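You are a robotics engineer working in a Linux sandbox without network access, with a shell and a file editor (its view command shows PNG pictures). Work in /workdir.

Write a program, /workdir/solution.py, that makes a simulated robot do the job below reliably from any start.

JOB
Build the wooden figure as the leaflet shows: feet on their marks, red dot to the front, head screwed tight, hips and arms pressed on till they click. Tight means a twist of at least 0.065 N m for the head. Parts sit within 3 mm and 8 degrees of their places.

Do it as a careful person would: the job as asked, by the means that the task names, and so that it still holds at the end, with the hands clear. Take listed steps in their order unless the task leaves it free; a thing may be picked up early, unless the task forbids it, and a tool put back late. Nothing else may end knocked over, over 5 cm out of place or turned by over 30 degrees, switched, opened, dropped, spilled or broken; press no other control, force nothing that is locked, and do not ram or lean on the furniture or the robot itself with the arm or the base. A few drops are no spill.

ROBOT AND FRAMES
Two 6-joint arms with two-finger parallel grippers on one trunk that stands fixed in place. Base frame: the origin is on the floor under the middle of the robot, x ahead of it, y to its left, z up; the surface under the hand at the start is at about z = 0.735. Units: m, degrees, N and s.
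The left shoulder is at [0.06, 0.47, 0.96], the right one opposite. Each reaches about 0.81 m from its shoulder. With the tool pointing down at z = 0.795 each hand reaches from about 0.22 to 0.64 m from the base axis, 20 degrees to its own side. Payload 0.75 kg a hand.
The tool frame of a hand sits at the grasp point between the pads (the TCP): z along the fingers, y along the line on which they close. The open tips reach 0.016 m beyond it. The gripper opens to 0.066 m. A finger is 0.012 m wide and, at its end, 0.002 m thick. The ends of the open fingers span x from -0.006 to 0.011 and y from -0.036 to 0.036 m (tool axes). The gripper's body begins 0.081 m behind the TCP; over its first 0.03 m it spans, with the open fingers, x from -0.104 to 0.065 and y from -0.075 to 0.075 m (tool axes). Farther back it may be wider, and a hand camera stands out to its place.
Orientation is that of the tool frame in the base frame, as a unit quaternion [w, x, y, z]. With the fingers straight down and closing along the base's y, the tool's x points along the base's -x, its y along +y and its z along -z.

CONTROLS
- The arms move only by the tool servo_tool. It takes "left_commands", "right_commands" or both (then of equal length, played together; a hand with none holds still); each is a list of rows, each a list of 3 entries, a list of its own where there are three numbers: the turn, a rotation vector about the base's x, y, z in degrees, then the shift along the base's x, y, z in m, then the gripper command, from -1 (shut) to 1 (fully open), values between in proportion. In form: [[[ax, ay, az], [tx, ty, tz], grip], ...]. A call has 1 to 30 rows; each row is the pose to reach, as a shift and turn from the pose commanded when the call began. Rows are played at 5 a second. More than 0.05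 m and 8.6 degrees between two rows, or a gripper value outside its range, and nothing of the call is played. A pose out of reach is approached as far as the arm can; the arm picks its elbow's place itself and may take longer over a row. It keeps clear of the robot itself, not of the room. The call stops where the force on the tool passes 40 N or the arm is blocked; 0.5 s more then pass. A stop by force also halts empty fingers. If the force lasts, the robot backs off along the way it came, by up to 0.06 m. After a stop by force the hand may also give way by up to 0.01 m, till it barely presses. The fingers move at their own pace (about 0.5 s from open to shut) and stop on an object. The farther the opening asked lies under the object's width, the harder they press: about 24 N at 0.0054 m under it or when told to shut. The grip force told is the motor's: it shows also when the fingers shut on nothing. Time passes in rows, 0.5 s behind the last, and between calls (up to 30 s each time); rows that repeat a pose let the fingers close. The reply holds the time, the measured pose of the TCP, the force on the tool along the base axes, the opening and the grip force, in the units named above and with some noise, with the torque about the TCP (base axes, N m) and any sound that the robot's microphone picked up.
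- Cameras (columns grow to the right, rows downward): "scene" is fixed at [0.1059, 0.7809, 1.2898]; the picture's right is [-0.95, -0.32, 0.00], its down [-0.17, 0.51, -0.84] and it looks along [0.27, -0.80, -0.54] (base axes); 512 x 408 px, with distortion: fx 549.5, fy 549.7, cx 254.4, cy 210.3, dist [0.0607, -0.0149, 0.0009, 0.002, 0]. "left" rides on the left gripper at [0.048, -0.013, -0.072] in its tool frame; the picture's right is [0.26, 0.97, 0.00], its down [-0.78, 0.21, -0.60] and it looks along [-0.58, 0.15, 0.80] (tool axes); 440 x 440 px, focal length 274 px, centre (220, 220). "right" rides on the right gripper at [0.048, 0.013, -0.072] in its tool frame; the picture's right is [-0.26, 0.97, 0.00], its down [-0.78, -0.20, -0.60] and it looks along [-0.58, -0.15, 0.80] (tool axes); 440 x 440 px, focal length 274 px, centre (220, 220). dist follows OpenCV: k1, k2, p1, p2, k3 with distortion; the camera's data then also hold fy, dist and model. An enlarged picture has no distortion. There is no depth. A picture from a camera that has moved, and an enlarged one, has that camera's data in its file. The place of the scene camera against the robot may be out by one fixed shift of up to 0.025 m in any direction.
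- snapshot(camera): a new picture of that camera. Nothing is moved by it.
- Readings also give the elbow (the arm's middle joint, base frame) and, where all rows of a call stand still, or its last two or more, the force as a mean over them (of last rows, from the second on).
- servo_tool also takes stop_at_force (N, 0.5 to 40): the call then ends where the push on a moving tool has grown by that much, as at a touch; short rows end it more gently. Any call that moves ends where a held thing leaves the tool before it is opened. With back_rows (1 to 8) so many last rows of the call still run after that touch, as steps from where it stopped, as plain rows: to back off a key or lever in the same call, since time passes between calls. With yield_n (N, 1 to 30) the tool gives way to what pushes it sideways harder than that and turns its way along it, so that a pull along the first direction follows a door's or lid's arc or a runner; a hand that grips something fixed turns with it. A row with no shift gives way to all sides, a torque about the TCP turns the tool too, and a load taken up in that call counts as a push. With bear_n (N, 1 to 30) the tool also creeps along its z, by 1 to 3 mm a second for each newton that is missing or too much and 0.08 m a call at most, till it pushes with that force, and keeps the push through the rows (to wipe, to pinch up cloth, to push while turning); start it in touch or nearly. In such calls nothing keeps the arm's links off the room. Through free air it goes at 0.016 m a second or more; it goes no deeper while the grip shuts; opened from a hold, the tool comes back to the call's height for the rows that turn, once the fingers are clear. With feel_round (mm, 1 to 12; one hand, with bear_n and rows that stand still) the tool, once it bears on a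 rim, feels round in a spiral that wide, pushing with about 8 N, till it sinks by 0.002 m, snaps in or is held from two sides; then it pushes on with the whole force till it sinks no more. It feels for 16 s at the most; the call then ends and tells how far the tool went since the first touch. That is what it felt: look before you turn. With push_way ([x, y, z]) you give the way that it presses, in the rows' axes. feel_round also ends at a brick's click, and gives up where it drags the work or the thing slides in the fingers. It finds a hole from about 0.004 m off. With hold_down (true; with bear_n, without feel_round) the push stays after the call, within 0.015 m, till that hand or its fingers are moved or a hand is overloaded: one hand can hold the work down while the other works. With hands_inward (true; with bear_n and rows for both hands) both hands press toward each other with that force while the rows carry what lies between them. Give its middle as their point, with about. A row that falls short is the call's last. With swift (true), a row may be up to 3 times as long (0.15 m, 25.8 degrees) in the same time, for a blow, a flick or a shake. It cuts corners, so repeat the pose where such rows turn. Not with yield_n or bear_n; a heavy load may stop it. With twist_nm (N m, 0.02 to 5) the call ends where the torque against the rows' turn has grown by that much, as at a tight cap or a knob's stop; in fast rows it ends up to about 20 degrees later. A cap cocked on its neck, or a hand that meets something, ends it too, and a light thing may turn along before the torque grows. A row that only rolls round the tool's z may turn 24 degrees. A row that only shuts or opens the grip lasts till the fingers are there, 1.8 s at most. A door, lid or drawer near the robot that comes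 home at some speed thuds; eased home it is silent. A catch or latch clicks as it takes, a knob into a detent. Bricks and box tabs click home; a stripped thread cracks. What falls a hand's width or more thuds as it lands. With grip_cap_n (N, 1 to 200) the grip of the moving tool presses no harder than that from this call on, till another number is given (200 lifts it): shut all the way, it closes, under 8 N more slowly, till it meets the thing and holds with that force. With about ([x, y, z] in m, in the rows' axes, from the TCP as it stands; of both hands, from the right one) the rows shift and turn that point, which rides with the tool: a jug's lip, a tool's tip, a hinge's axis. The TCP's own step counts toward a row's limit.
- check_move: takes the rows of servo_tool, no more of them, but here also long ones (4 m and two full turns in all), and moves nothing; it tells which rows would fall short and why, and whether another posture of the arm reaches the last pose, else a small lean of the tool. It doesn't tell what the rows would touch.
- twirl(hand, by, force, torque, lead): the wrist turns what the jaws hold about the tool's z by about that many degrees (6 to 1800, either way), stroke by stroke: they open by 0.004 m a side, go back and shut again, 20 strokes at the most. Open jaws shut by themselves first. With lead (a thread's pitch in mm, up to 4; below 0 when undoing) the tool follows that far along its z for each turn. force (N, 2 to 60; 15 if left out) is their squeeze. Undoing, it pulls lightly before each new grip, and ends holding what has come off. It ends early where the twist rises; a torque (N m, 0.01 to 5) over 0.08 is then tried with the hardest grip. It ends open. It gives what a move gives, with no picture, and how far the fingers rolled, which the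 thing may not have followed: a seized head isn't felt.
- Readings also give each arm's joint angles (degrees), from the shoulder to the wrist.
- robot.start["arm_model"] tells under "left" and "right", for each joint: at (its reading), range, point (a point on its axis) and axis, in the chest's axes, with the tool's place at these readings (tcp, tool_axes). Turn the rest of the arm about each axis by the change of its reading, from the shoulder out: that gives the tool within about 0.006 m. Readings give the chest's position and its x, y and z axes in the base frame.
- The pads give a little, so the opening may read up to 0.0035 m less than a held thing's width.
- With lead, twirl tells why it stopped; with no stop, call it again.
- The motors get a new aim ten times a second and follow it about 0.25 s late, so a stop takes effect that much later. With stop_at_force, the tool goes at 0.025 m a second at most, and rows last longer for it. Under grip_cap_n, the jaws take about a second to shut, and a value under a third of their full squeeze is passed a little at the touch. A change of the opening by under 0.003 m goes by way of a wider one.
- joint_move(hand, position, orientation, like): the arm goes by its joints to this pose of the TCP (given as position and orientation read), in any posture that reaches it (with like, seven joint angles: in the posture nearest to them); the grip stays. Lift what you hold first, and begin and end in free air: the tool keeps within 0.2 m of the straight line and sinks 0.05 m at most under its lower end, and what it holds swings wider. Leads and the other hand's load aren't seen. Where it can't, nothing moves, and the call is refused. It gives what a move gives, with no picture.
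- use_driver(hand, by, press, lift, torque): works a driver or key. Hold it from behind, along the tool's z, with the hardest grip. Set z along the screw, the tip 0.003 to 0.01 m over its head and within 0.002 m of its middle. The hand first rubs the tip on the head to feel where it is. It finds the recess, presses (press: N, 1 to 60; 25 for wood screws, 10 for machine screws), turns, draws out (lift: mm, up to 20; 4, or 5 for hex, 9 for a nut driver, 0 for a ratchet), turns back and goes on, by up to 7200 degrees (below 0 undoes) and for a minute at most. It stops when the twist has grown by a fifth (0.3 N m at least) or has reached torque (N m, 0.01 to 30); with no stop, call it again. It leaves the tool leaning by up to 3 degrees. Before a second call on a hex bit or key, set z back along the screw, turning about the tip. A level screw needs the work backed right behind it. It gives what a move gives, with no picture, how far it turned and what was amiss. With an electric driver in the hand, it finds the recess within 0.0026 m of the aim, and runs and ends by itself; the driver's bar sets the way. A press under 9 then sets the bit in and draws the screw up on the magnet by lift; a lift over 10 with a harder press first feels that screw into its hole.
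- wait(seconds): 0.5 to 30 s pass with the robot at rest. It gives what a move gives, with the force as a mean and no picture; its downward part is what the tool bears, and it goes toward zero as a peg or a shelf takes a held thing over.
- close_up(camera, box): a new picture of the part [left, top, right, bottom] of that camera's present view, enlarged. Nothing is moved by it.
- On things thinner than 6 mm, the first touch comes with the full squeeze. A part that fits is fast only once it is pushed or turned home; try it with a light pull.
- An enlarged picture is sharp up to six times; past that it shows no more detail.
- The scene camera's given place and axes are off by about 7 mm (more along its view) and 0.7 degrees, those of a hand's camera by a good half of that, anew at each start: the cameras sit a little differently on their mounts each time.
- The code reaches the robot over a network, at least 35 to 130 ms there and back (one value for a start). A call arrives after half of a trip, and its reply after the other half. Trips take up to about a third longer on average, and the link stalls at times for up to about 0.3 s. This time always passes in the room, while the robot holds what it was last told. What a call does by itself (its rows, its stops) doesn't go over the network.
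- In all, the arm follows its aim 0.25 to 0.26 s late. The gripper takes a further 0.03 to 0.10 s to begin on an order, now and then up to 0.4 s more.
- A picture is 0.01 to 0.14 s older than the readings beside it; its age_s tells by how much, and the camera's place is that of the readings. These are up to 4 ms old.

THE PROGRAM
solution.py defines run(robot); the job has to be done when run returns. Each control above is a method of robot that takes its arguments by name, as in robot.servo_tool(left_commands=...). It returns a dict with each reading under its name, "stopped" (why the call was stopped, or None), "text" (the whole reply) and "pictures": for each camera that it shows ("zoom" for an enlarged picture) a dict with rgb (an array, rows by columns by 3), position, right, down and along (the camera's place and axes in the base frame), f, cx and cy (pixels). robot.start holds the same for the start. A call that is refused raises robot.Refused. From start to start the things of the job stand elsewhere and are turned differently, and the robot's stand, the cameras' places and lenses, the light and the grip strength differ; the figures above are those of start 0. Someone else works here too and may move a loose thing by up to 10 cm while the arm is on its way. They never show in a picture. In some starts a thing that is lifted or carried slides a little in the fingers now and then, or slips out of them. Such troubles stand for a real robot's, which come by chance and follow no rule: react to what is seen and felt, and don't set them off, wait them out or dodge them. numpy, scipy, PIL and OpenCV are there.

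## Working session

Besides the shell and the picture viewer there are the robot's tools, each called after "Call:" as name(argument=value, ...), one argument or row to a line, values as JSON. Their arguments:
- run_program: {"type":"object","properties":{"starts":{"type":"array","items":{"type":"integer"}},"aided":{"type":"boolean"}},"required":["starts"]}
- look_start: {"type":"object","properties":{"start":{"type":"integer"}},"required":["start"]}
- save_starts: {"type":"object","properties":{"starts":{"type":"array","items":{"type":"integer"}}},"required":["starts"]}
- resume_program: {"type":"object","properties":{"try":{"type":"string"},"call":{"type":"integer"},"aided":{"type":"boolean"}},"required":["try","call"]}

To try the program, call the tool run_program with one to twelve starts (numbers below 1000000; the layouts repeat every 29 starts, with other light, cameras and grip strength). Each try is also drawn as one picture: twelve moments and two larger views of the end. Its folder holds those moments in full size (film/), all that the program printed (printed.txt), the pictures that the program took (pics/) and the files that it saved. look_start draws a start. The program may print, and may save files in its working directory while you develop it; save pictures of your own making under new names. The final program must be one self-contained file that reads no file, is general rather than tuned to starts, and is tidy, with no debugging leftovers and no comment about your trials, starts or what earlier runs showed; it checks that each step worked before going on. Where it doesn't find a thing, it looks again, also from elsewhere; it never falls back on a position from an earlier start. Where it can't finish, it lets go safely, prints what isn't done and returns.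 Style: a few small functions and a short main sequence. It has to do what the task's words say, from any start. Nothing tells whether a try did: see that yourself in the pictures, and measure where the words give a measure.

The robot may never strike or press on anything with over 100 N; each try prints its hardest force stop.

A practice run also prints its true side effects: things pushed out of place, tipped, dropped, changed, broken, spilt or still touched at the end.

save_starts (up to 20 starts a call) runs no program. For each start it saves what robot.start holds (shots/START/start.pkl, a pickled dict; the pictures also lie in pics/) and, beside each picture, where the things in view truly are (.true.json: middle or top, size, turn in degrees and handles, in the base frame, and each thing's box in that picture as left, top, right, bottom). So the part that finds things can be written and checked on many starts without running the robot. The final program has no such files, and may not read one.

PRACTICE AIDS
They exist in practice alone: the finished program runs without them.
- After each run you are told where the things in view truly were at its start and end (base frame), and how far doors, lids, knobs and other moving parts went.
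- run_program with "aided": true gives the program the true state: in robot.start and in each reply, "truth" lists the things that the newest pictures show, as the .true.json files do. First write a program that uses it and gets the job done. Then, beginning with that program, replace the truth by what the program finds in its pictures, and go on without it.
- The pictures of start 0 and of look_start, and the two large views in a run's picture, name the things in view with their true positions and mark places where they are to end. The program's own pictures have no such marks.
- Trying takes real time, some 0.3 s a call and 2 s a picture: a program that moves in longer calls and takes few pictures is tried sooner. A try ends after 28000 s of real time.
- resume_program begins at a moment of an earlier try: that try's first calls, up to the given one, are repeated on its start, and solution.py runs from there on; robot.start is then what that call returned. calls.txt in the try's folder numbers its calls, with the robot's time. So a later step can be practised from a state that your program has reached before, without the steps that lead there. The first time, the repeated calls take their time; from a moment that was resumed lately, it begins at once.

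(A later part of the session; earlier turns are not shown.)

```bash
cd /workdir; sed -n 25,60p src/a_geometry.py; cat src/b_shapes.py src/c_vision.py
```

```text
JOINT_LOW, JOINT_HIGH = rad([-175, -104, 2, -175, -105, -175]), rad([175, 70, 170, 175, 126, 175])
UPPER_ARM, FOREARM, WRIST = np.array([0.0595, 0.0, 0.3]), 0.3, 0.1997
KINK = np.arctan2(UPPER_ARM[0], UPPER_ARM[2])


def spin(axis, angle):
    """4 x 4 turns about a coordinate axis, for one angle or an array of them."""
    i, j = (axis + 1) % 3, (axis + 2) % 3
    T = np.zeros(np.shape(angle) + (4, 4))
    T[..., axis, axis] = T[..., 3, 3] = 1
    T[..., i, i] = T[..., j, j] = np.cos(angle)
    T[..., j, i] = np.sin(angle)
    T[..., i, j] = -T[..., j, i]
    return T


def shift(x, y, z):
    T = np.eye(4)
    T[:3, 3] = x, y, z
    return T


def placed(T, origins):
    """The turns of the poses T at other origins."""
    T = np.array(np.broadcast_to(T, np.broadcast_shapes(T.shape[:-2], np.shape(origins)[:-1]) + (4, 4)))
    T[..., :3, 3] = origins
    return T


def raised(T, height):
    return placed(T, T[..., :3, 3] + height * UP)


def twist(x):
    """The pose that a rotation vector and a shift stand for."""
    T = shift(*x[3:6])


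# ---------------------------------------------------------------- shapes, as convex lumps (sizes in mm)

# An outline of a material is not traced where it lies over one of the materials listed with it.
MATERIALS = {"wood": ["wood"], "brown": ["wood", "metal", "brown"], "metal": ["metal"],
             "black": ["black", "wood"], "mark": ["wood", "metal"]}


class Lump:
    def __init__(self, points, kind="wood", traced=True):
        self.points, self.kind, self.traced = np.reshape(points, (-1, 3)) / 1000, kind, traced

    @cached_property
    def planes(self):
        return ConvexHull(self.points).equations

    @cached_property
    def skin(self):
        """Points about 2.5 mm apart all over the surface."""
        if self.kind == "mark":
            return self.points
        patches = []
        for corners in self.points[ConvexHull(self.points).simplices]:
            n = int(np.ptp(corners, axis=0).max() / 0.002) + 2
            a, b = np.triu_indices(n)
            patches.append(np.c_[a, b - a, n - 1 - b] @ corners / (n - 1))
        return thinned(np.vstack(patches), 0.0025)


def thinned(points, spacing):
    """One point from each cell of a grid."""
    cells = np.rint(points / spacing).astype(np.int64) @ [1, 1 << 20, 1 << 40]
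    return points[np.unique(cells, return_index=True)[1]]


def skin_of(shape):
    return np.vstack([lump.skin for lump in shape])


def rings(rows, power=2.0, count=24):
    """Superellipses with the rows (z, radius) or (z, half width, half depth)."""
    a = np.arange(count) * 2 * np.pi / count
    c, s = (np.sign(v) * abs(v) ** (2 / power) for v in (np.cos(a), np.sin(a)))
    return np.vstack([np.c_[row[1] * c, row[-1] * s, np.full(count, row[0])] for row in rows])


def ball(radius):
    return rings([(radius * np.sin(a), radius * np.cos(a)) for a in rad(np.arange(-80, 81, 20))], count=16)


def box(x, y, z):
    return np.array(list(itertools.product(x, y, z)), float)


def limb(points, x, z, angle):
    """Points laid from (x, z) along the direction that is turned by the angle from up towards x."""
    return apply(shift(x, 0, z) @ spin(1, rad(angle)), points)


def turned(*rows):
    return Lump(rings(rows))


def arm_shape(*joints_xz):
    """An arm about the middle of its shoulder ball, from the (x, z) of its top, elbow, wrist and tip."""
    profiles = [[(0, 6.5), (0.12, 6.9), (0.3, 6.9), (0.6, 6.1), (0.88, 5.3)],
                [(0.1, 5.4), (0.3, 6.0), (0.55, 5.4), (0.93, 4.0)],
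                [(0.1, 2.9, 3.6), (0.3, 4.2, 5.2), (0.5, 4.6, 5.6), (0.75, 4.0, 4.9), (1, 2.0, 2.5)]]
    lumps = [Lump(ball(8.8))]
    for (a, b), profile in zip(itertools.pairwise(np.array(joints_xz)), profiles):
        rows = [(row[0] * norm(b - a), *row[1:]) for row in profile]
        lumps.append(Lump(limb(rings(rows, count=16), *a, deg(np.arctan2(*(b - a))))))
    return lumps + [Lump(ball(r) + [x, 0, z]) for (x, z), r in zip(joints_xz[1:3], (5.4, 3.8))]


def foot_mark(x):
    a = np.arange(32) * np.pi / 16 + np.pi / 32
    return Lump(np.c_[x + 9.1 * np.cos(a), 8.55 * np.sin(a) + np.where(a < np.pi, 19.2, -1.0), 0 * a], "mark")


def board_shape(x, y, pegs):
    return [Lump(box((-x, x), (-y, y), (-12, 0)), "brown")] + [
        Lump(rings([(0, 2), (top, 2)], count=8) + [*place, 0], "metal") for *place, top in pegs]


def finger_shape(s):
    tip = np.array([(-1.3, 0, 16), (8.9, 0, 16), (8.4, 1.7, 16), (-1.5, 1, 16),
                    (-16.8, 4.3, -26), (18.1, 4.8, -26), (16.2, 21.1, -26), (-17.3, 19.5, -26)])
    root = np.vstack([tip[4:], box((-30, 33), (3, 30), (-60, -45))])
    return [Lump(tip * [1, s, 1], "black"), Lump(root * [1, s, 1], "black", False)]


FINGERS = [finger_shape(1), finger_shape(-1)]
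GRIPPER_BODY = [Lump(box((-30, 30), (-78, 78), (-125, -77)), "black", False),
                Lump(box((-104, -30), (-25, 25), (-135, -93)), "black", False),
                Lump(box((38, 66), (-28, 28), (-95, -68)), "black", False)]
LEAFLET = Lump(np.vstack([box((-2, 195), (-212, 212), (0,)), box((94, 99), (-212, 212), (267,))]))
BOARDS = [board_shape(75, 70, [(-50, -35, 12), (0, -34, 10), (-30, 42, 18)]),
          board_shape(47.5, 70, box((-28, 28), (-25.5, 42.5), (21,)))]
SHAPES = {
    "base": [foot_mark(13), foot_mark(-13),
             Lump(rings([(-6.3, 62), (-3.2, 61.2), (-0.9, 58.9), (0, 55.7)], count=64), "brown"),
             Lump(rings([(-20.5, 62), (-6.3, 62)], count=64), "brown", False)]
            + [Lump(rings([(0, 1.8), (119.5, 1.8), (123.5, 0.8)], count=12) + [x, 0, 0], "metal") for x in (13, -13)],
    "shin": [turned((16, 4.9), (22, 5.7), (30, 7.0), (38, 8.2), (44, 8.55), (48, 8.4), (52, 8.0), (56, 6.8)),
             Lump(ball(5.7) + [0, 0, 12.2]),
             Lump(np.vstack([rings([(0, r), (7.5, r)], 2.6, 16) + [0, y, 0] for y, r in ((-1.7, 6.3), (19.4, 6.8))]))],
    "thigh": [turned((9, 7.1), (20, 8.6), (30, 9.8), (36, 10.5), (40, 10.7), (45, 9.8)),
              turned((0, 5.1), (2, 6.4), (4, 7), (6, 7), (8, 6.3), (9.5, 5)),
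              turned((45, 7.5), (47, 8.35), (49, 8.75), (51, 8.75), (53, 8.25), (56, 6.35))],
    "hips": [Lump(rings([(0, 22.3, 13.4), (3, 24.1, 14.8), (8, 25.1, 15.3), (14, 23.6, 14.2), (20, 21.2, 12.8),
                         (28, 16.3, 10)], 2.45, 32)),
             Lump(box((-2.45, 2.45), (-2.45, 2.45), (28, 83)), "metal"),
             Lump(rings([(83, 1.7), (102.3, 1.7), (103, 1.1)], count=12), "metal")],
    "waist": [turned((0, 9.9), (2, 11), (4.5, 11.8), (7, 12.05), (9.5, 11.8), (12, 11), (14, 9.9))],
    "chest": [Lump(rings([(0, 16, 9.6), (10, 18.9, 11.8), (20, 21.6, 13.3), (28, 24, 14.5), (34, 24.1, 14.7),
                          (37.8, 23.3, 13.9), (42, 17.5, 10.2)], 2.45, 32))]
             + [Lump(box((20 * s, 39.1 * s), (-2.4, 2.4), (23.6, 26.4)), "metal") for s in (1, -1)]
             + [Lump(box((34.2 * s, 37.8 * s), (-1.8, 1.8), (26.4, 35.1)), "metal") for s in (1, -1)],
    "neck": [turned((0, 6.1), (2, 6.75), (5.5, 7), (9, 6.75), (11, 6.1))],
    "head": [turned((0, 6.7), (3, 8.7), (7, 10.5), (12, 11.95), (17, 12.8), (21, 12.9), (25, 12.1), (28, 10.8),
                    (31, 8.5), (33, 5.2), (34, 1.8))],
    "hanging arm": arm_shape((9.3, -5.4), (20.9, -41.8), (25.8, -74.8), (27, -96.1)),
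    "waving arm": arm_shape((-8, 0.7), (-44.1, 3.6), (-64.5, 30.7), (-75.1, 48.8)),
}


def untraced(shape):
    """The same shape as mere background, which hides outlines or blends with them."""
    return [Lump(lump.points * 1000, lump.kind, False) for lump in shape if lump.kind != "mark"]


BACKGROUND = {name: untraced(shape) for name, shape in SHAPES.items()}


# ---------------------------------------------------------------- fitting shapes to pictures

TABLE_TINT = np.array([-0.52, 0.005])


def tints(rgb):
    """Warmth and greenness of colours, both independent of the brightness."""
    r, g, b = np.moveaxis(np.log(rgb + 6.0), -1, 0)
    return np.stack([r - b, g - (r + b) / 2], -1)


def soft(x):
    return np.clip(0.5 + x, 0, 1)


def colour_classes(rgb, cast):
    """How much each colour looks like each material, from 0 to 1."""
    warmth, green = np.moveaxis(tints(rgb) - cast, -1, 0)
    light = rgb.max(-1)
    glare, burnt = np.clip((light - 130) / 90, 0, 1), np.clip((light - 240) / 12, 0, 1)
    warm = soft((warmth - 0.2 + 0.2 * glare + 0.15 * burnt) / 0.15) * soft((light - 18) / 12)
    red, cloth = soft((-0.1 - green) / 0.05), soft((green - 0.1 * warmth - 0.15 - 0.03 * burnt) / 0.04)
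    yellow = soft((green - 0.022 - 0.025 * abs(warmth) - 0.03 * burnt) / 0.025)
    brown = np.maximum(warm, soft((warmth + 0.08) / 0.1) * soft((light - 70) / 30)) * (1 - yellow) * (1 - red) * (1 - burnt)
    blue = soft((-0.36 - warmth) / 0.12) * soft((light - 24) / 15)
    return {"warm": np.maximum(warm * (1 - burnt * (1 - yellow)), brown), "wood": warm * yellow * (1 - cloth), "brown": brown,
            "red": warm * red, "cloth": warm * cloth, "paper": (1 - warm * yellow) * (1 - brown) * (1 - blue) * soft((light - 130) / 40),
            "shade": soft((warmth + 0.17) / 0.2) * soft((green - 0.02) / 0.05),
            "blue": blue, "black": soft((70 - light) / 40)}


def colour_cast(rgb):
    """How far the table's blue, the bluest thing in a wide picture, is off in it."""
    tint = tints(cv2.GaussianBlur(rgb.astype(np.float32), (0, 0), 1.5))[rgb.max(-1) > 0.5 * np.percentile(rgb, 90)]
    return np.median(tint[tint[:, 0] < np.percentile(tint[:, 0], 6) + 0.12], 0) - TABLE_TINT


class View:
    """A picture with its lens, its camera's pose and colour cast, and the grippers as they stood."""

    def __init__(self, picture, camera, cast, fingers, other_hand):
        self.rgb = np.ascontiguousarray(picture["rgb"])
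        self.f, self.centre = picture["f"], np.array([picture["cx"], picture["cy"]]) - 0.5
        self.size = np.array(self.rgb.shape[1::-1])
        self.camera, self.cast, self.fingers, self.other_hand = camera, cast, fingers, other_hand

    def pixels(self, points):
        return self.project(apply(inv(self.camera), points))

    def bodies(self, things, camera=None):
        """The (shape, pose) of the things and then of the grippers, in the camera's frame."""
        seen = inv(self.camera if camera is None else camera)
        return [(shape, seen @ T) for shape, T in things + self.other_hand] + self.fingers

    def project(self, X):
        return X[..., :2] / np.maximum(X[..., 2:], 0.004) * self.f + self.centre

    def ray(self, uv):
        return unit(np.append((uv - self.centre) / self.f, np.ones(np.shape(uv)[:-1] + (1,)), -1))

    def shows(self, uv, border=2):
        return ((uv > border) & (uv < self.size - 1 - border)).all(-1)

    @cached_property
    def masked(self):
        """The pixels that the grippers or the robot's stand cover."""
        rays = self.ray(np.dstack(np.meshgrid(*map(np.arange, self.size)))) @ self.camera[:3, :3].T
        mask = np.uint8(behind_stand(self.camera[:3, 3], rays))
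        for shape, T in self.bodies([]):
            for X in (apply(T, lump.points) for lump in shape):
                if X[:, 2].max() > 0.01 and (X[:, 2].min() > 0 or norm(X, axis=1).min() < 0.08):
                    paint(mask, self.project(X))
        return cv2.dilate(mask, np.ones((5, 5), np.uint8)) > 0

    def classes(self, *names):
        """Layers that tell how much each pixel looks like each of these materials."""
        look = colour_classes(cv2.GaussianBlur(self.rgb.astype(np.float32), (0, 0), 0.7), self.cast.astype(np.float32))
        return np.stack([look[name] * ~self.masked for name in names], -1)

    @cached_property
    def layers(self):
        return (100 * self.classes("wood", "blue", "brown", "paper", "cloth")).astype(np.uint8)

    @cached_property
    def woodenness(self):
        """From 100 where a pixel shows wood, or shade close to it, to -100 where it shows something else."""
        layers = self.classes("wood", "blue", "brown", "paper", "cloth")
        near = cv2.dilate(layers[..., 0], np.ones((int(0.07 * self.f) | 1,) * 2, np.uint8)) * ~self.masked
        shade = near * np.maximum(1 - layers.sum(2), 0)
        return np.clip(layers @ [100, -100, -100, -70, -70] + 70 * shade, -100, 100).astype(np.int8)

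    def sees(self, point):
        uv = self.pixels(point)
        return self.shows(uv, 0.03 * self.f) and not self.masked[int(uv[1]), int(uv[0])]


def behind_stand(eye, rays):
    """Which rays from an eye above the robot's stand meet its top."""
    ahead, above = STAND[0] - eye[..., 0], eye[..., 2] - STAND[1]
    return (ahead > 0) & (rays[..., 2] < 0) & (rays[..., 0] * above < -rays[..., 2] * ahead)


def sample(image, uv, border=cv2.BORDER_CONSTANT):
    return cv2.remap(image, uv.astype(np.float32), None, cv2.INTER_LINEAR, borderMode=border)


def paint(image, uv, value=1):
    """Fills the convex hull of the points."""
    cv2.fillConvexPoly(image, cv2.convexHull(np.rint(np.clip(uv, -9000, 9000) * 8).astype(np.int32)), value, shift=3)


def outline(view, lump, T, spacing):
    """Points of a lump that lie on its outline in the picture, with the outward normals there."""
    uv = view.project(apply(T, lump.points))
    first = cv2.convexHull(uv.astype(np.float32), returnPoints=False)[:, 0]
    second = np.roll(first, -1)
    side = uv[second] - uv[first]
    length = norm(side, axis=1) + 1e-9
    run = np.cumsum(length)
    at = np.arange(spacing / 2, run[-1], max(spacing, run[-1] / 400))
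    k = np.searchsorted(run, at)
    back = ((run[k] - at) / length[k])[:, None]
    return lump.points[first[k]] * back + lump.points[second[k]] * (1 - back), unit(side[k, ::-1] * [1, -1])


def hidden(X, lump, T):
    """Which points (camera frame) lie behind a lump at the pose T."""
    normals = lump.planes[:, :3] @ T[:3, :3].T
    start, rate = lump.planes[:, 3] - normals @ T[:3, 3] - 0.0004, X @ normals.T
    t = -start / np.where(abs(rate) < 1e-9, 1e-9, rate)
    enter, leave = np.where(rate < 0, t, 0).max(1), np.where(rate > 0, t, 9).min(1)
    return (enter < leave) & (enter < 1)


def visible_edges(view, bodies, spacing):
    """Rows of (body, material, point, normal) for the outlines that nothing hides or blends with."""
    cover = {kind: np.zeros(view.size[::-1], np.uint8) for kind in MATERIALS}
    lumps = []
    for index, (shape, T) in enumerate(bodies):
        for lump in shape:
            X = apply(T, lump.points)
            uv = view.project(X)
            if X[:, 2].max() > 0.01 and (uv.max(0) > 0).all() and (uv.min(0) < view.size).all():
                paint(cover[lump.kind], uv)
                lumps.append((index, lump, T, uv.min(0) - 3, uv.max(0) + 3))
    rows = [np.zeros((0, 7))]
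    for index, lump, T, _, _ in lumps:
        if lump.traced:
            points, normals = outline(view, lump, T, spacing)
            X = apply(T, points)
            uv = view.project(X)
            keep = view.shows(uv, 4)
            keep &= ~behind_stand(view.camera[:3, 3], X @ view.camera[:3, :3].T) | (lump.kind == "black")
            x, y = np.clip(np.rint(uv + 3 * normals), 0, view.size - 1).astype(int).T
            for kind in MATERIALS[lump.kind]:
                keep &= cover[kind][y, x] == 0
            for _, other, To, low, high in lumps:
                if other.kind == "black" != lump.kind or (other.kind, lump.kind) == ("wood", "metal"):
                    near = keep & ((uv > low) & (uv < high)).all(1)
                    if near.any():
                        keep[near] = ~hidden(X[near], other, To)
            label = np.tile([index, list(MATERIALS).index(lump.kind)], (keep.sum(), 1))
            rows.append(np.c_[label, points[keep], normals[keep]])
    return np.vstack(rows)


def find_edges(view, uv, normals, kinds, reach):
    """Offsets along the normals to the edges that best suit the materials, and how clear these are."""
    step = max(0.5, reach / 14)
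    s = np.arange(-17, 18) * step + 0.0
    s = np.r_[s[0] - np.arange(5, 0, -1) * step, s, s[-1] + np.arange(1, 6) * step]
    rgb = sample(view.rgb, uv[:, None] + s[:, None] * normals[:, None], cv2.BORDER_REPLICATE).astype(np.float32)
    rgb = cv2.GaussianBlur(rgb, (7, 1), max(0.6 / step, 0.6), sigmaY=1e-3)
    root = np.sqrt(rgb + 4)
    slope = np.gradient(root, axis=1) / min(step, 1.0)
    contrast, rise = norm(slope, axis=2), slope.sum(2) / 1.7
    hue = norm(np.gradient(tints(rgb + 8) * [7, 22], axis=1), axis=2) / min(step, 1.0) + 0.35 * contrast
    wide = max(1, round(2 / step))
    look = colour_classes(rgb, view.cast)
    inner, outer = (lambda a: np.roll(a, wide, 1)), (lambda a: np.roll(a, -wide, 1))
    wooden = np.maximum(inner(0.2 * look["warm"] + 0.8 * look["wood"]), inner(look["shade"]) * outer(look["blue"]))
    pale = root.min(2)
    score = np.choose(kinds[:, None], [
        hue * wooden * (1 - 0.8 * outer(look["wood"])),
        hue * inner(look["warm"]) * (1 - outer(look["warm"])),
        (0.4 * contrast + 0.25 * hue) * (1 - 0.8 * inner(np.maximum(look["blue"], look["wood"]))),
        np.maximum(rise, 0) * inner(look["black"]),
        0.5 * (pale - np.maximum(np.roll(pale, 2 * wide, 1), np.roll(pale, -2 * wide, 1))),
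    ])
    k = (score * np.exp(-0.5 * (s / reach) ** 2) * (abs(s) <= 1.22 * reach)).argmax(1)
    sharp = np.choose(kinds[:, None], [contrast + 0.3 * hue] * 3 + [contrast, pale])
    n, k = np.arange(len(k)), np.clip(k, 3, len(s) - 4)
    clear = score[n, k]
    for _ in range(2):
        k = k + np.argmax([sharp[n, k - 1], sharp[n, k], sharp[n, k + 1]], 0) - 1
    a, b, c = sharp[n, k - 1], sharp[n, k], sharp[n, k + 1]
    return s[k] + step * np.clip(0.5 * (a - c) / np.minimum(a - 2 * b + c, -1e-6), -1, 1), soft((clear - 0.3) / 0.3)


Fit = namedtuple("Fit", "x information support")


def fit(views, scene, sigma, reaches, start=None):
    """Finds the parameters x under which the outlines of scene(x) lie on the edges in the pictures.

    scene(x) lists, for each view, its (shape, pose in the camera's frame); sigma is the spread of
    each parameter about 0, and reaches are the search ranges (m) of the successive rounds.
    support[view][body] counts the outline points that found their edge, and all that are in sight.
    """
    sigma = np.asarray(sigma, float)
    x = np.zeros(len(sigma)) if start is None else np.array(start, float)
    for reach in reaches:
        now, moved = scene(x), [scene(x + step) for step in np.eye(len(x)) * 1e-6]
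        rates, misses, trusts, scales, owners = [], [], [], [], []
        for v, view in enumerate(views):
            rows = visible_edges(view, now[v], 7)
            if not len(rows):
                continue
            body, kinds, normals = rows[:, 0].astype(int), rows[:, 1].astype(int), rows[:, 5:]
            points = np.c_[rows[:, 2:5], np.ones(len(rows))]
            poses = np.array([T for _, T in now[v]])
            X = np.einsum("nij,nj->ni", poses[body], points)[:, :3]
            pixel = np.median(X[:, 2]) / view.f
            pixels = np.clip(reach / pixel, 2.5, 70)
            miss, trust = find_edges(view, view.project(X), normals, kinds, pixels)
            pull = np.c_[normals, -(normals * X[:, :2]).sum(1) / X[:, 2]] * view.f / X[:, 2:]
            change = (np.array([[T for _, T in m[v]] for m in moved]) - poses)[:, :, :3].reshape(len(x), -1, 12) * 1e6
            noise = 1.0 + 0.0003 / pixel
            rates.append(np.einsum("knp,np->nk", change[:, body], (pull[:, :, None] * points[:, None]).reshape(-1, 12))
                         / noise)
            misses.append(miss / noise)
            trusts.append(trust * np.where(kinds == 2, 0.5, 1))
            scales.append(np.full(len(miss), max(pixels / 4, 0.4 + 0.0001 / pixel) / noise))
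            owners.append(np.c_[np.full(len(miss), v), body])
        support = [np.zeros((len(bodies), 2)) for bodies in now]
        if not rates:
            return Fit(x, np.diag(sigma**-2), support)
        J, miss, trust, scale = (np.concatenate(a) for a in (rates, misses, trusts, scales))
        step = np.zeros(len(x))
        for widen in (3, 2, 1.4, 1, 1):
            weight = trust / (1 + ((miss - J @ step) / (scale * widen)) ** 2) ** 2
            information = (J.T * weight) @ J + np.diag(sigma**-2)
            step = np.linalg.solve(information, J.T @ (weight * miss) - x / sigma**2)
        x = x + step
    for (v, body), good in zip(np.vstack(owners), (abs(miss - J @ step) < 0.65) & (trust > 0.2)):
        support[v][body] += good, 1
    return Fit(x, information, support)
```

```bash
cd /workdir && cat src/f_calibrate.py src/g_survey.py
```

```text
# ---------------------------------------------------------------- finding the base and calibrating the arms on it

def plane(low, high, cell, height):
    """The places of a level grid's cells; rows run along x and columns along y."""
    x, y = np.mgrid[low[0]:high[0]:cell, low[1]:high[1]:cell]
    return np.stack([x, y, 0 * x + height], -1)


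def best_match(image, places, pattern, yaws):
    """The score and the level pose at which a square pattern agrees best with an image of the places."""
    found = []
    for yaw in yaws:
        turn = cv2.getRotationMatrix2D(((len(pattern) - 1) / 2,) * 2, float(yaw), 1)
        kernel = cv2.warpAffine(pattern.astype(np.float32), turn, pattern.shape)
        score = cv2.filter2D(image.astype(np.float32), -1, kernel, borderType=cv2.BORDER_CONSTANT)
        found.append((score.max(), placed(spin(2, rad(yaw)), places.reshape(-1, 3)[score.argmax()])))
    return max(found, key=lambda f: f[0])


def disc_candidates(view):
    """Places on the table where the picture shows something like a brown disc, best first."""
    places = plane((0.06, -0.31), (0.78, 0.41), 0.004, DISC - 0.006)
    brown = 0.4 + sample(view.classes("brown")[..., 0] - np.float32(0.4) * ~view.masked, view.pixels(places))
    r = np.hypot(*np.mgrid[-21:22, -21:22]) * 4
    inside, around = r < 54, (r > 70) & (r < 82)
    score = cv2.filter2D(brown, -1, inside / inside.sum() - 0.7 * around / around.sum())
    peaks = (score == cv2.dilate(score, np.ones((21, 21), np.uint8))) & (score > 0.35)
    return places[peaks][np.argsort(-score[peaks])[:4]] + 0.006 * UP


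def marks_pose(view, centre):
    """The level pose of the base near the centre that best explains the white marks, up to a half turn."""
    pale = view.rgb.min(2).astype(np.float32)
    lines = cv2.morphologyEx(np.log(pale + 10), cv2.MORPH_TOPHAT, np.ones((9, 9), np.uint8))
    lines = np.minimum(lines, 0.6) * cv2.blur(view.classes("brown"), (13, 13))
    places, pattern = plane(centre - 0.06, centre + 0.06, 0.001, DISC), np.zeros((71, 71), np.float32)
    marks = skin_of(SHAPES["base"][:2]).reshape(2, -1, 3) - [0, 0.0091, 0]
    cv2.polylines(pattern, np.rint(marks[..., 1::-1] * 1000 + 35).astype(np.int32), True, 1)
    pattern = cv2.GaussianBlur(pattern, (0, 0), 1.0) - cv2.GaussianBlur(pattern, (0, 0), 4.0)
    return best_match(sample(cv2.GaussianBlur(lines, (0, 0), 1.5), view.pixels(places)), places, pattern, range(0, 180, 6))[1]


def sight_base(view, centre, built):
    """The base's pose as one picture shows it, with the information of that fit; None if it is not there."""
    marks, best = marks_pose(view, centre), (0.0, None)
    for turn in (0, np.pi):
        guess = marks @ spin(2, turn) @ shift(0, -0.0091, 0)
        for shape, reaches in ((SHAPES["base"][:4] + untraced(built), [0.005, 0.004, 0.003, 0.002]),
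                               (SHAPES["base"] + built, [0.004, 0.003, 0.001, 0.0005])):
            result = fit([view], lambda x: [view.bodies([(shape, nudge(guess, x))])], [0.08] * 3 + [0.01] * 3, reaches)
            guess = nudge(guess, result.x)
        good, total = result.support[0][0]
        if total > 80 and good / total > max(best[0], 0.6):
            best = good / total, (guess, result.information)
    return best[1]


def find_base(world, hand, expected=None):
    """Searches the hand's present view for the base; gives its pose and the information of the fit."""
    centres = [] if expected is None else [expected]
    for search in range(2):
        for centre in centres:
            sighting = sight_base(hand.look(centre + 0.035 * UP, 0.105), centre, world.built_shape())
            if sighting:
                return sighting
        centres = [] if search else disc_candidates(hand.look())


def confirm_base(world, hand):
    """Makes sure from afar that the base has not been moved; one picture tells its bearing better than its distance."""
    found = find_base(world, hand, world.base[:3, 3])
    if found:
        pose, eye = found[0], (hand.tool @ hand.mount)[:3, 3]
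        pose = placed(pose, eye + (pose[:3, 3] - eye) * (world.base[2, 3] - eye[2]) / (pose[2, 3] - eye[2]))
        if norm(gap(world.base, pose)[3:5]) > 0.015 or abs(pose[:3, 0] @ world.base[:3, 1]) > 0.17:
            world.base = settled(pose)
            raise Trouble("the base has been moved")


def calibrate_camera(hand):
    """Finds how the camera sits on the gripper from the outline of the open fingers."""
    view = hand.look()
    nominal = camera_mount(hand.side)
    result = fit([view], lambda x: [hand.gripper(inv(nudge(nominal, x)), FINGERS)], [0.008] * 3 + [0.005] * 3,
                 [0.01, 0.008, 0.006, 0.004, 0.003, 0.002, 0.001, 0.0005])
    hand.mount = nudge(nominal, result.x)
    return hand.mount, np.linalg.cholesky(result.information).T


Sighting = namedtuple("Sighting", "hand q seen weights epoch")
ERROR_SPREAD = np.r_[rad([1.5, 1.2, 1.0, 3.5, 3.0, 3.5]), [0.002] * 2, 0.0001, [0.002] * 3]


def fit_arms(hands, mounts, sightings):
    """Adjusts joint offsets, stands and camera mounts to the sightings; gives base poses and misfits."""
    epochs = sorted({s.epoch for s in sightings})
    last = {s.epoch: s.hand.tool_at(s.q) @ s.hand.mount @ s.seen for s in sightings}
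    flat = {e: level(T) for e, T in last.items()}

    def adopt(x):
        for hand, (mount, _), errors in zip(hands, mounts, x[:36].reshape(2, 18)):
            known = errors[:12] * ERROR_SPREAD
            hand.offsets, hand.mount = known[:6], nudge(mount, errors[12:] * 0.003)
            hand.stand = nudge(shift(*shoulder(hand.side)), known[6:]) @ shift(*-shoulder(hand.side))
        return {e: nudge(flat[e], np.array([0, 0, *p, 0]) * 0.01) for e, p in zip(epochs, x[36:].reshape(-1, 3))}

    def misfits(bases):
        return np.array([s.weights @ gap(bases[s.epoch], s.hand.tool_at(s.q) @ s.hand.mount @ s.seen) for s in sightings])

    def residuals(x):
        errors = x[:36].reshape(2, 18)
        cameras = [0.7 * weights @ e[12:] * 0.003 for (_, weights), e in zip(mounts, errors)]
        return np.r_[misfits(adopt(x)).ravel(), errors[:, :12].ravel(), np.ravel(cameras)]

    bases = adopt(least_squares(residuals, np.zeros(36 + 3 * len(epochs)), loss="soft_l1", f_scale=2, max_nfev=12).x)
    return bases[epochs[-1]], norm(misfits(bases), axis=1)


def sighting_of(hand, found, epoch):
    pose, information = found
    spread = 2 * inv(information) + np.diag(np.r_[rad([0.2] * 3), [0.0006] * 3] ** 2)
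    return Sighting(hand, hand.q, inv(hand.tool @ hand.mount) @ pose, np.linalg.cholesky(inv(spread)).T, epoch)


def varied_views(world, hand, point, count):
    """Poses that see a point with the arm in postures as different as may be, in a handy order."""
    azimuth, lean, roll, distance, dip = grid(heading(point - shoulder(hand.side)) * 180 / np.pi + np.array([-45, 0, 45]),
                                              (-25, -5, 15, 32), (-65, 0, 65), (0.25, 0.32), (6, 18))
    poses = hand.aimed(point, tool_turn(azimuth, lean, roll), distance, dip)
    q, reach = hand.solve(poses)
    good = (reach > rad(10)) & (world.room([], hand).clearance(hand, q, FULL_OPENING) > 0.025)
    poses, q, chosen = poses[good], q[good] * [2, 2, 2, 1, 1.5, 0.7], []
    while len(chosen) < min(count, len(q)):
        others = q[chosen] if chosen else q.mean(0)[None]
        chosen.append(norm(q[:, None] - others, axis=2).min(1).argmax())
    return poses[sorted(chosen, key=lambda k: q[k, 5])]


def search_base(world, hands):
    """Looks over the table from one place after another till the base is seen."""
    for x, y, hand in [(x, y, hand) for x, y in ((0.4, 0.05), (0.3, 0.0), (0.5, 0.1), (0.4, 0.2), (0.4, -0.1)) for hand in hands]:
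        pose = hand.aimed(np.array([x, y, TABLE]), tool_turn(35 * SIDE[hand.side], 5), 0.37, 10.0)
        if hand.solve(pose)[1] > 0:
            travel(world, hand, pose, 0.02)
            found = find_base(world, hand)
            if found:
                return hand, found
            travel_home(world, hand)
    raise Trouble("the base is nowhere to be seen")


def calibrate(world, hands):
    """Learns each arm's errors by looking at the base from many sides."""
    for hand in hands:
        hand.take_command()
    mounts = [calibrate_camera(hand) for hand in hands]
    first, found = search_base(world, hands)
    sightings = [sighting_of(first, found, 0)]
    base, _ = fit_arms(hands, mounts, sightings)
    for hand in (first, first.other):
        travel_home(world, hand.other)
        for pose in varied_views(world, hand, base[:3, 3] + 0.02 * UP, 7):
            travel(world, hand, pose, 0.02)
            found = find_base(world, hand, base[:3, 3])
            if found:
                sightings.append(sighting_of(hand, found, sightings[-1].epoch))
                base, misfits = fit_arms(hands, mounts, sightings)
                if misfits.max() > 9:
                    sightings[-1] = sightings[-1]._replace(epoch=sightings[-1].epoch + 1)
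                    base, misfits = fit_arms(hands, mounts, sightings)
    if min(sum(s.hand is hand for s in sightings) for hand in hands) < 4:
        raise Trouble("the base was seen too seldom to calibrate the arms")
    world.base = base


# ---------------------------------------------------------------- surveying the table

CELL = 0.003
MAP = plane((0.15, -0.45), (0.9, 0.7), CELL, TABLE)


def covering_views(world, hands, points, count):
    """(hand, pose, points shown from a new side) for views that show the points from as many sides as may be."""
    options, sights = [], []
    for hand in hands:
        azimuth, lean, roll, distance = RANDOM.uniform((-40, -30, -50, 0.22), (130, 30, 50, 0.34), (1500, 4)).T
        poses = hand.aimed(RANDOM.choice(points, 1500), tool_turn(azimuth * SIDE[hand.side], lean, roll), distance, 14.0)
        q, reach = hand.solve(poses)
        poses, q = poses[reach > rad(10)], q[reach > rad(10)]
        poses = poses[world.room().clearance(hand, q, FULL_OPENING) > 0.025]
        eyes, X = (poses @ hand.mount)[:, None, :3, 3] - points, apply(inv(poses @ hand.mount), points)
        u, v = X[..., 0] / X[..., 2], X[..., 1] / X[..., 2]
        shown = (X[..., 2] > 0) & (abs(u) < np.clip(0.36 - 0.25 * v, 0, 0.7) + 0.4 * (v < -0.2)) & (abs(v) < 0.68)
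        worth = shown * ~behind_stand(eyes + points, -eyes) * np.minimum(0.35 / norm(X, axis=2), 1) ** 2
        options += [(hand, pose) for pose in poses]
        sights.append(np.dstack([unit(eyes), worth]).astype(np.float32))
    sights, chosen = np.concatenate(sights), []
    novelty, seen = np.ones(sights.shape[:2]), np.zeros(len(points))
    while len(chosen) < min(count, len(options)) and seen.min() < 4.5:
        k = (sights[..., 3] * novelty / (1 + seen) ** 2).sum(1).argmax()
        new = (sights[k, :, 3] * novelty[k] > 0.3) & (seen < 4.5)
        novelty[:, new] = np.minimum(novelty, norm(sights[..., :3] - sights[k, :, :3], axis=2) / 0.7)[:, new]
        seen += sights[k, :, 3] * new
        chosen.append((*options[k], points[new]))
    return sorted(chosen, key=lambda option: (option[0].side, option[0].solve(option[1])[0][5]))


def visit(world, posts):
    """Takes the hands to their posts one after the other, and yields each hand and its points there."""
    for hand, pose, points in posts:
        travel_home(world, hand.other)
        if hand.opening < FULL_OPENING - 0.003:
            hand.open_to(FULL_OPENING)
        travel(world, hand, pose, 0.02)
        yield hand, points


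def votes(views, places):
    """In how many views each place looks like wood, table, board, paper and cloth."""
    return np.moveaxis(sum(sample(view.layers, view.pixels(places)) / np.float32(100) for view in views), -1, 0)


def rectangle(half, x, y):
    """A pattern in the map's cells that fills the ranges x and y."""
    u, v = np.mgrid[-half:half + 1, -half:half + 1] * CELL
    return soft(np.minimum(u - x[0], x[1] - u) / CELL) * soft(np.minimum(v - y[0], y[1] - v) / CELL)


def under(points):
    """The cells of the map under the convex hull of the points."""
    mask = np.zeros(MAP.shape[:2], np.uint8)
    paint(mask, (points - MAP[0, 0])[:, 1::-1] / CELL)
    return mask > 0


def map_table(world, views):
    """Finds the leaflet, the boards and the cloth, and with them the height of the ground on which parts can be."""
    wood, blue, brown, paper, cloth = votes(views, MAP)
    pattern = rectangle(80, (-0.015, 0.03), (-0.225, 0.225)) - 2 * rectangle(80, (0, 0.03), (-0.21, 0.21))
    leaflet = best_match((blue - paper) / (blue + paper + brown + 1), MAP, pattern, range(-90, 91))[1]
    covered = under(apply(leaflet, LEAFLET.points)) | ndimage.binary_closing(cloth > 0.7 + 4 * (blue + brown) + wood, iterations=5)
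    table = ndimage.binary_opening(blue > 1 + paper, iterations=6)
    disc, ground = under(apply(world.base, SHAPES["base"][3].points)), np.full(table.shape, TABLE)
    points, places = [thinned(apply(leaflet, LEAFLET.skin), 0.005)], MAP + (BOARD - TABLE) * UP
    _, blue, brown, paper, _ = votes(views, places)
    for shape in BOARDS:
        a, b, _ = shape[0].points.max(0)
        pattern = 2 * rectangle(45, (-a, a), (-b, b)) - rectangle(45, (-a - 0.02, a + 0.02), (-b - 0.02, b + 0.02))
        pose = best_match((brown - blue) / (brown + blue + paper + 1) * (ground == TABLE) * ~disc, places, pattern,
                          deg(heading(leaflet[:, 0])) + np.arange(-135, -45, 2))[1]
        ground[under(apply(pose, shape[0].points))] = BOARD
        points.append(apply(pose, skin_of(shape)))
    for places in (MAP[::2, ::2] + height * UP for height in np.arange(0.004, 0.085, 0.007)):
        _, blue, brown, paper, cloth = votes(views, places)
        points.append(places[cloth > 0.7 + 4 * (blue + brown + paper)])
    free = ndimage.binary_erosion(under(MAP[table | disc | (ground > TABLE)]) & ~covered, iterations=2)
    world.fixed, world.ground = np.vstack(points), np.where(free, ground, np.nan)


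def wooden_spots(world, views):
    """The places on the ground at which something wooden rests that is not yet known."""
    ground = np.where(under(apply(world.base, SHAPES["base"][3].points)), DISC, np.nan_to_num(world.ground))
    places, found = np.dstack([MAP[..., :2], ground]), np.zeros(ground.shape, bool)
    known = cKDTree(np.vstack([thing.skin for thing in world.figure[1:] + world.loose] + [[0, 0, 0]]))
    for height in (0.006, 0.022, 0.036):
        wood, blue, brown, paper, cloth = votes(views, places + height * UP)
        wooden = (wood > 1.7 + 2 * blue + brown + 0.5 * (paper + cloth)) & np.isfinite(world.ground)
        wooden[wooden] = known.query(places[wooden] + height * UP)[0] > 0.008 + 0.4 * height
        found |= ndimage.binary_opening(wooden, np.ones((2, 2)))
    labels, count = ndimage.label(ndimage.binary_dilation(found, iterations=2), np.ones((3, 3)))
    spots = []
    for group in (found & (labels == k + 1) for k in range(count)):
        cores, count = ndimage.label(ndimage.binary_erosion(group, iterations=3))
        for cells in [group] + [cores == k + 1 for k in range(count if count > 1 else 0)]:
            if all(norm(places[cells].mean(0) - spot) > 0.008 for spot in spots):
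                spots.append(places[cells].mean(0))
    return np.reshape(spots, (-1, 3))
```

```bash
cd /workdir && cat src/g_xidentify.py
```

```text
# ---------------------------------------------------------------- telling which part rests where, and how

REVERSIBLE = ("waist", "neck")
COMPASS = np.float32(rings([(0, 1)], count=16)[:, :2])


@cache
def key_points(name):
    """The middle of a part's wood, and about it: its outermost points, points all over it, and points on its metal."""
    wood, metal = (np.vstack([lump.skin for lump in SHAPES[name] if lump.kind == kind] + [np.zeros((0, 3))])
                   for kind in ("wood", "metal"))
    groups = thinned(wood[(wood @ ball(1).T).argmax(0)], 0.002), thinned(wood, 0.012), thinned(metal, 0.012)
    return wood.mean(0), *(np.float32(points - wood.mean(0)) for points in groups)


def likeness(images, name, poses):
    """How well a part with its middle at each of the poses explains the wood and the thin things in the pictures."""
    score = 0
    for view, wood, thin, blur in images:
        corners, skin, metal = (view.project(apply(np.float32(inv(view.camera) @ poses), points)) for points in key_points(name)[1:])
        rim = np.take_along_axis(corners, (COMPASS @ np.float32(corners).transpose(0, 2, 1)).argmax(2)[..., None], 1)
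        score += (sample(wood, rim - blur * COMPASS) - sample(wood, rim + blur * COMPASS)).mean(1) + 0.5 * sample(wood, skin).mean(1)
        score += sample(thin, metal).mean(1) if metal.size else 0
    return score


def guesses(views, spot, names):
    """For each kind of part the pose at a spot that looks likeliest, bred from random ones."""
    scales, stages = [view.f / norm(view.camera[:3, 3] - spot) for view in views], []
    thins = [soft(cv2.absdiff(view.rgb, cv2.medianBlur(view.rgb, int(0.016 * scale) | 1)).max(2) / 25 - 0.8) * ~view.masked
             for view, scale in zip(views, scales)]
    for size, keep in ((0.004, 40), (0.003, 30), (0.002, 20), (0.0015, 12), (0.001, 8), (0.001, 1)):
        stages.append((size, keep, [(view, *(cv2.GaussianBlur(np.float32(image), (0, 0), size * scale)
                                             for image in (view.woodenness / 100, thin)), size * scale)
                                    for view, thin, scale in zip(views, thins, scales)]))
    for name in names:
        middle, corners, _, metal = key_points(name)
        tilt = RANDOM.choice([0, 20, 40, 60, 90, 90, 90, 180], 1000)
        roll = RANDOM.integers(0, 12, 1000) * 30
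        if name.endswith("arm"):
            tilt[200:], roll[200:] = 90, roll[200:] // 180 * 180
        poses = spin(2, RANDOM.uniform(0, 7, 1000)) @ spin(0, rad(tilt)) @ spin(2, rad(roll))
        lift = np.outer(-apply(poses, corners)[..., 2].min(1), UP)
        poses = placed(poses, spot + lift + RANDOM.normal(0, [0.004, 0.004, 0], (1000, 3)))
        for size, keep, images in stages:
            best = poses[np.argsort(-likeness(images, name, poses))[:keep]]
            steps = RANDOM.normal(0, [size / 4 / np.vstack([corners, metal]).std()] * 3 + [size / 2] * 3, (240, 6))
            poses = np.array([*best, *map(nudge, itertools.cycle(best), steps)])
        yield Thing(name, best[0] @ shift(*-middle))


def pivoted(thing, turn):
    """The same part, turned about the middle of its wood; the turn is given in its own axes."""
    middle = shift(*key_points(thing.name)[0])
    return Thing(thing.name, thing.pose @ middle @ turn @ inv(middle))


def flipped(thing, axis):
    return pivoted(thing, spin(axis, np.pi))


def explained(views, thing, others=()):
    """The area of wood, less that of other things, which a part covers in the pictures beside some other parts."""
    total = 0.0
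    for view in views:
        mask = np.zeros(view.size[::-1], np.uint8)
        for part in (thing, *others):
            for X in (apply(inv(view.camera) @ part.pose, lump.points) for lump in part.shape if lump.kind == "wood"):
                if X[:, 2].min() > 0.01:
                    paint(mask, view.project(X), int(part is thing))
        total += view.woodenness[mask > 0].sum() * (norm(view.camera[:3, 3] - thing.middle) / view.f) ** 2
    return total


def share(support):
    """The share of an outline that was found in the pictures."""
    good, total = np.sum(support, 0)
    return good / max(total, 25)


def refine(world, views, thing, spread, reaches):
    """Fits a part's pose to pictures, which may each be shifted a little; gives the share of its outline found."""
    centre, around = shift(*thing.middle), world.background([thing])

    def moved(x):
        return nudge(centre, x) @ inv(centre) @ thing.pose

    def scene(x):
        things = [(thing.shape, moved(x))] + around
        return [view.bodies(things, view.camera @ shift(*slip, 0)) for view, slip in zip(views, x[6:].reshape(-1, 2))]

    result = fit(views, scene, np.r_[spread, [0.001 if views[1:] else 1e-6] * 2 * len(views)], reaches)
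    thing.pose = moved(result.x)
    return share([support[0] for support in result.support])


def dot_evidence(views, chest):
    """Above 0 where the pictures show the red dot on the chest's front, below 0 where they show that it is not."""
    patch, seen = apply(chest.pose, box((-0.002, 0, 0.002), (0.0145,), (0.0245, 0.0267, 0.029))), [0.0]
    for view in views:
        if unit(view.camera[:3, 3] - patch[4]) @ chest.pose[:3, 1] > 0.3 and view.sees(patch[4]):
            seen.append(sample(view.classes("red", "wood"), view.pixels(patch[None])).mean((0, 1)) @ [3, -1])
    return sum(seen)


def dot_balance(views, chest):
    return dot_evidence(views, chest) - dot_evidence(views, flipped(chest, 2))


def toe_turn(views, shin, others=()):
    """The turn about its own axis that lays a shin's foot best over the wood in the pictures."""
    return max(rad(np.arange(-180, 180, 5)), key=lambda angle: explained(views, Thing("shin", shin.pose @ spin(2, angle)), others))


def rested(thing, down):
    """The part as it rests on the ground, on the face that bears it best of those that look about that way."""
    middle = key_points(thing.name)[0]
    faces = ConvexHull(np.vstack([lump.points for lump in thing.shape]) - middle).equations
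    *normal, depth = faces[np.where(faces[:, :3] @ down > np.cos(rad(15)), faces[:, 3], -1).argmax()]
    axis = np.cross(normal, -thing.pose[2, :3])
    thing = pivoted(thing, twist(np.r_[unit(axis) * np.arctan2(norm(axis), -thing.pose[2, :3] @ normal), 0, 0, 0]))
    lowest = apply(thing.pose, middle)[2] + depth
    return Thing(thing.name, raised(thing.pose, min((floor - lowest for floor in (TABLE, BOARD, DISC)), key=abs)))


def identify(world, views, spot, names):
    """The part that suits a spot best, and the share of its outline that is found."""
    found, reaches = {}, [0.006, 0.004, 0.003, 0.002, 0.001, 0.0007]

    def trial(thing):
        if max(found.values(), default=0) < 0.68:
            found[thing] = refine(world, views, thing, [0.15] * 3 + [0.004] * 3, reaches)

    for guess in sorted(guesses(views, spot, names), key=lambda thing: -explained(views, thing))[:3]:
        for axis in {"head": [0], "thigh": [0], "hips": [0], "chest": [0, 1]}.get(guess.name, []):
            trial(flipped(guess, axis))
        trial(guess)
    for _ in range(10 * (max(found.values()) > 0.15)):
        thing = max(found, key=found.get)
        trial(pivoted(thing, twist(np.r_[RANDOM.normal(0, 0.011 / np.ptp(thing.skin, axis=0).max(), 3), 0, 0, 0])))
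    best = max(found, key=found.get)
    if best.name == "shin":
        best, found = Thing("shin", best.pose @ spin(2, toe_turn(views, best))), {}
        trial(best)
    for down, bonus in [(-best.pose[2, :3], 0.08)] + [(-UP, 0.12)] * (best.name in REVERSIBLE):
        thing = rested(best, down)
        found[thing] = refine(world, views, thing, [1e-5, 1e-5, 0.1, 0.004, 0.004, 1e-6], reaches[2:]) + bonus
    thing, score = max(found.items(), key=lambda item: item[1])
    score -= 0.12 * (thing.name.endswith("arm") and abs(thing.pose[2, 1]) < 0.8)
    if thing.name == "chest":
        evidence = dot_balance(views, thing)
        return thing if evidence > 0 else flipped(thing, 2), score * (abs(evidence) > 0.6)
    return flipped(thing, 0) if thing.name in REVERSIBLE and thing.pose[2, 2] < 0 else thing, score


def close_views(views, spot):
    """One picture from each of the places that show a spot best."""
    views = sorted((view for view in views if view.sees(spot + 0.01 * UP)), key=lambda view: norm(view.pixels(spot + 0.025 * UP) - view.size / 2))
    return [view for k, view in enumerate(views) if all(norm(view.camera - other.camera) > 0.01 for other in views[:k])][:6]


def missing_parts(world):
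    names = [step.name for step in world.todo]
    for thing in world.loose:
        names.remove(thing.name)
    return names


def adopt_parts(world, views, spots):
    """Adds to the loose parts those missing ones that the pictures show at the spots."""
    names = sorted(set(missing_parts(world)))
    found = []
    for spot in spots:
        shown = close_views(views, spot)
        for attempt in range(3 * (len(shown) > 1)):
            found.append(identify(world, shown, spot, names))
            if not 0.25 < found[-1][1] < 0.72 - 0.06 * attempt:
                break
    for thing, score in sorted(found, key=lambda f: -f[1]):
        apart = all(np.median(cKDTree(other.skin).query(thing.skin)[0]) > 0.006 for other in world.loose)
        if score > (0.38 if thing.name == "chest" else 0.5) and apart and thing.name in missing_parts(world):
            world.loose.append(thing)


def survey(world, hands):
    """Finds the things on the table and every part that is not yet on the figure."""
    wide, close = [], []
    for attempt in range(4):
        if attempt != 1:
            world.fixed = ceiling()
            area = plane((0.2, -0.32), (0.67, 0.43), 0.04, TABLE).reshape(-1, 3)
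            wide += [hand.look() for hand, _ in visit(world, covering_views(world, hands, area, 6 if attempt else 11))]
        map_table(world, wide)
        world.loose = [thing for thing in world.loose if attempt or explained(wide, thing) >= 0]
        spots, fixed = wooden_spots(world, wide), world.fixed
        world.fixed = np.vstack([fixed] + [spots + height * UP for height in np.arange(0, 0.11, 0.01)])
        needed = len(spots) and missing_parts(world)
        for hand, points in visit(world, covering_views(world, hands, spots + 0.025 * UP, 12) if needed else []):
            wide.append(hand.look())
            close += [hand.look(point, 0.06) for point in points]
        adopt_parts(world, close, spots)
        if not missing_parts(world):
            return map_table(world, wide)
    raise Trouble(f"these parts are nowhere to be seen: {', '.join(missing_parts(world))}")


def inspect(world, hands):
    """Finds the figure anew, and the next step's part too if that is already on it."""
    step, sightings, views = world.todo[0], [], []
    untouched = [thing for thing in world.loose if thing is not world.handled and thing.name != step.name]
    world.fixed, world.loose = ceiling(), untouched
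    afar = next(filter(None, (find_base(world, hand, world.base[:3, 3]) for hand in hands)), None)
    world.base = settled((afar or search_base(world, hands)[1])[0])
    world.loose = untouched + [Thing(step.name, world.seat(step))]
    points = np.array([world.base[:3, 3], world.loose[-1].middle])
    for hand, _ in visit(world, covering_views(world, hands, points, 5)):
        sightings += [found[0] for found in [find_base(world, hand, points[0])] if found]
        views.append(hand.look(points[1], 0.075))
    if sightings:
        world.base = settled(min(sightings, key=lambda a: sum(norm(a - b) for b in sightings)))
    world.loose, seated = untouched, Thing(step.name, world.seat(step))
    angles = [toe_turn(views, seated, world.figure + untouched)] if step.name == "shin" else [0]
    turns = spin(2, rad([0, 90, 180, 270]) if step.name == "chest" else angles)
    found = {thing: refine(world, views, thing, [0.01, 0.01, 0.2, 0.001, 0.001, 0.004], [0.005, 0.003, 0.002, 0.001, 0.0007])
             for height in (0.002, 0.041)[:1 + (step.name == "chest")]
             for thing in (Thing(step.name, raised(seated.pose @ turn, height)) for turn in turns)}
    thing = max(found, key=lambda thing: found[thing] + 0.05 * (step.name == "chest") * dot_balance(views, thing))
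    if found[thing] > 0.4 and explained(views, thing) > 0:
        world.loose.append(thing)
        if step.name in SLIDING and norm(gap(world.seat(step), thing.pose)[3:]) < 0.003:
            world.finish(thing)
```

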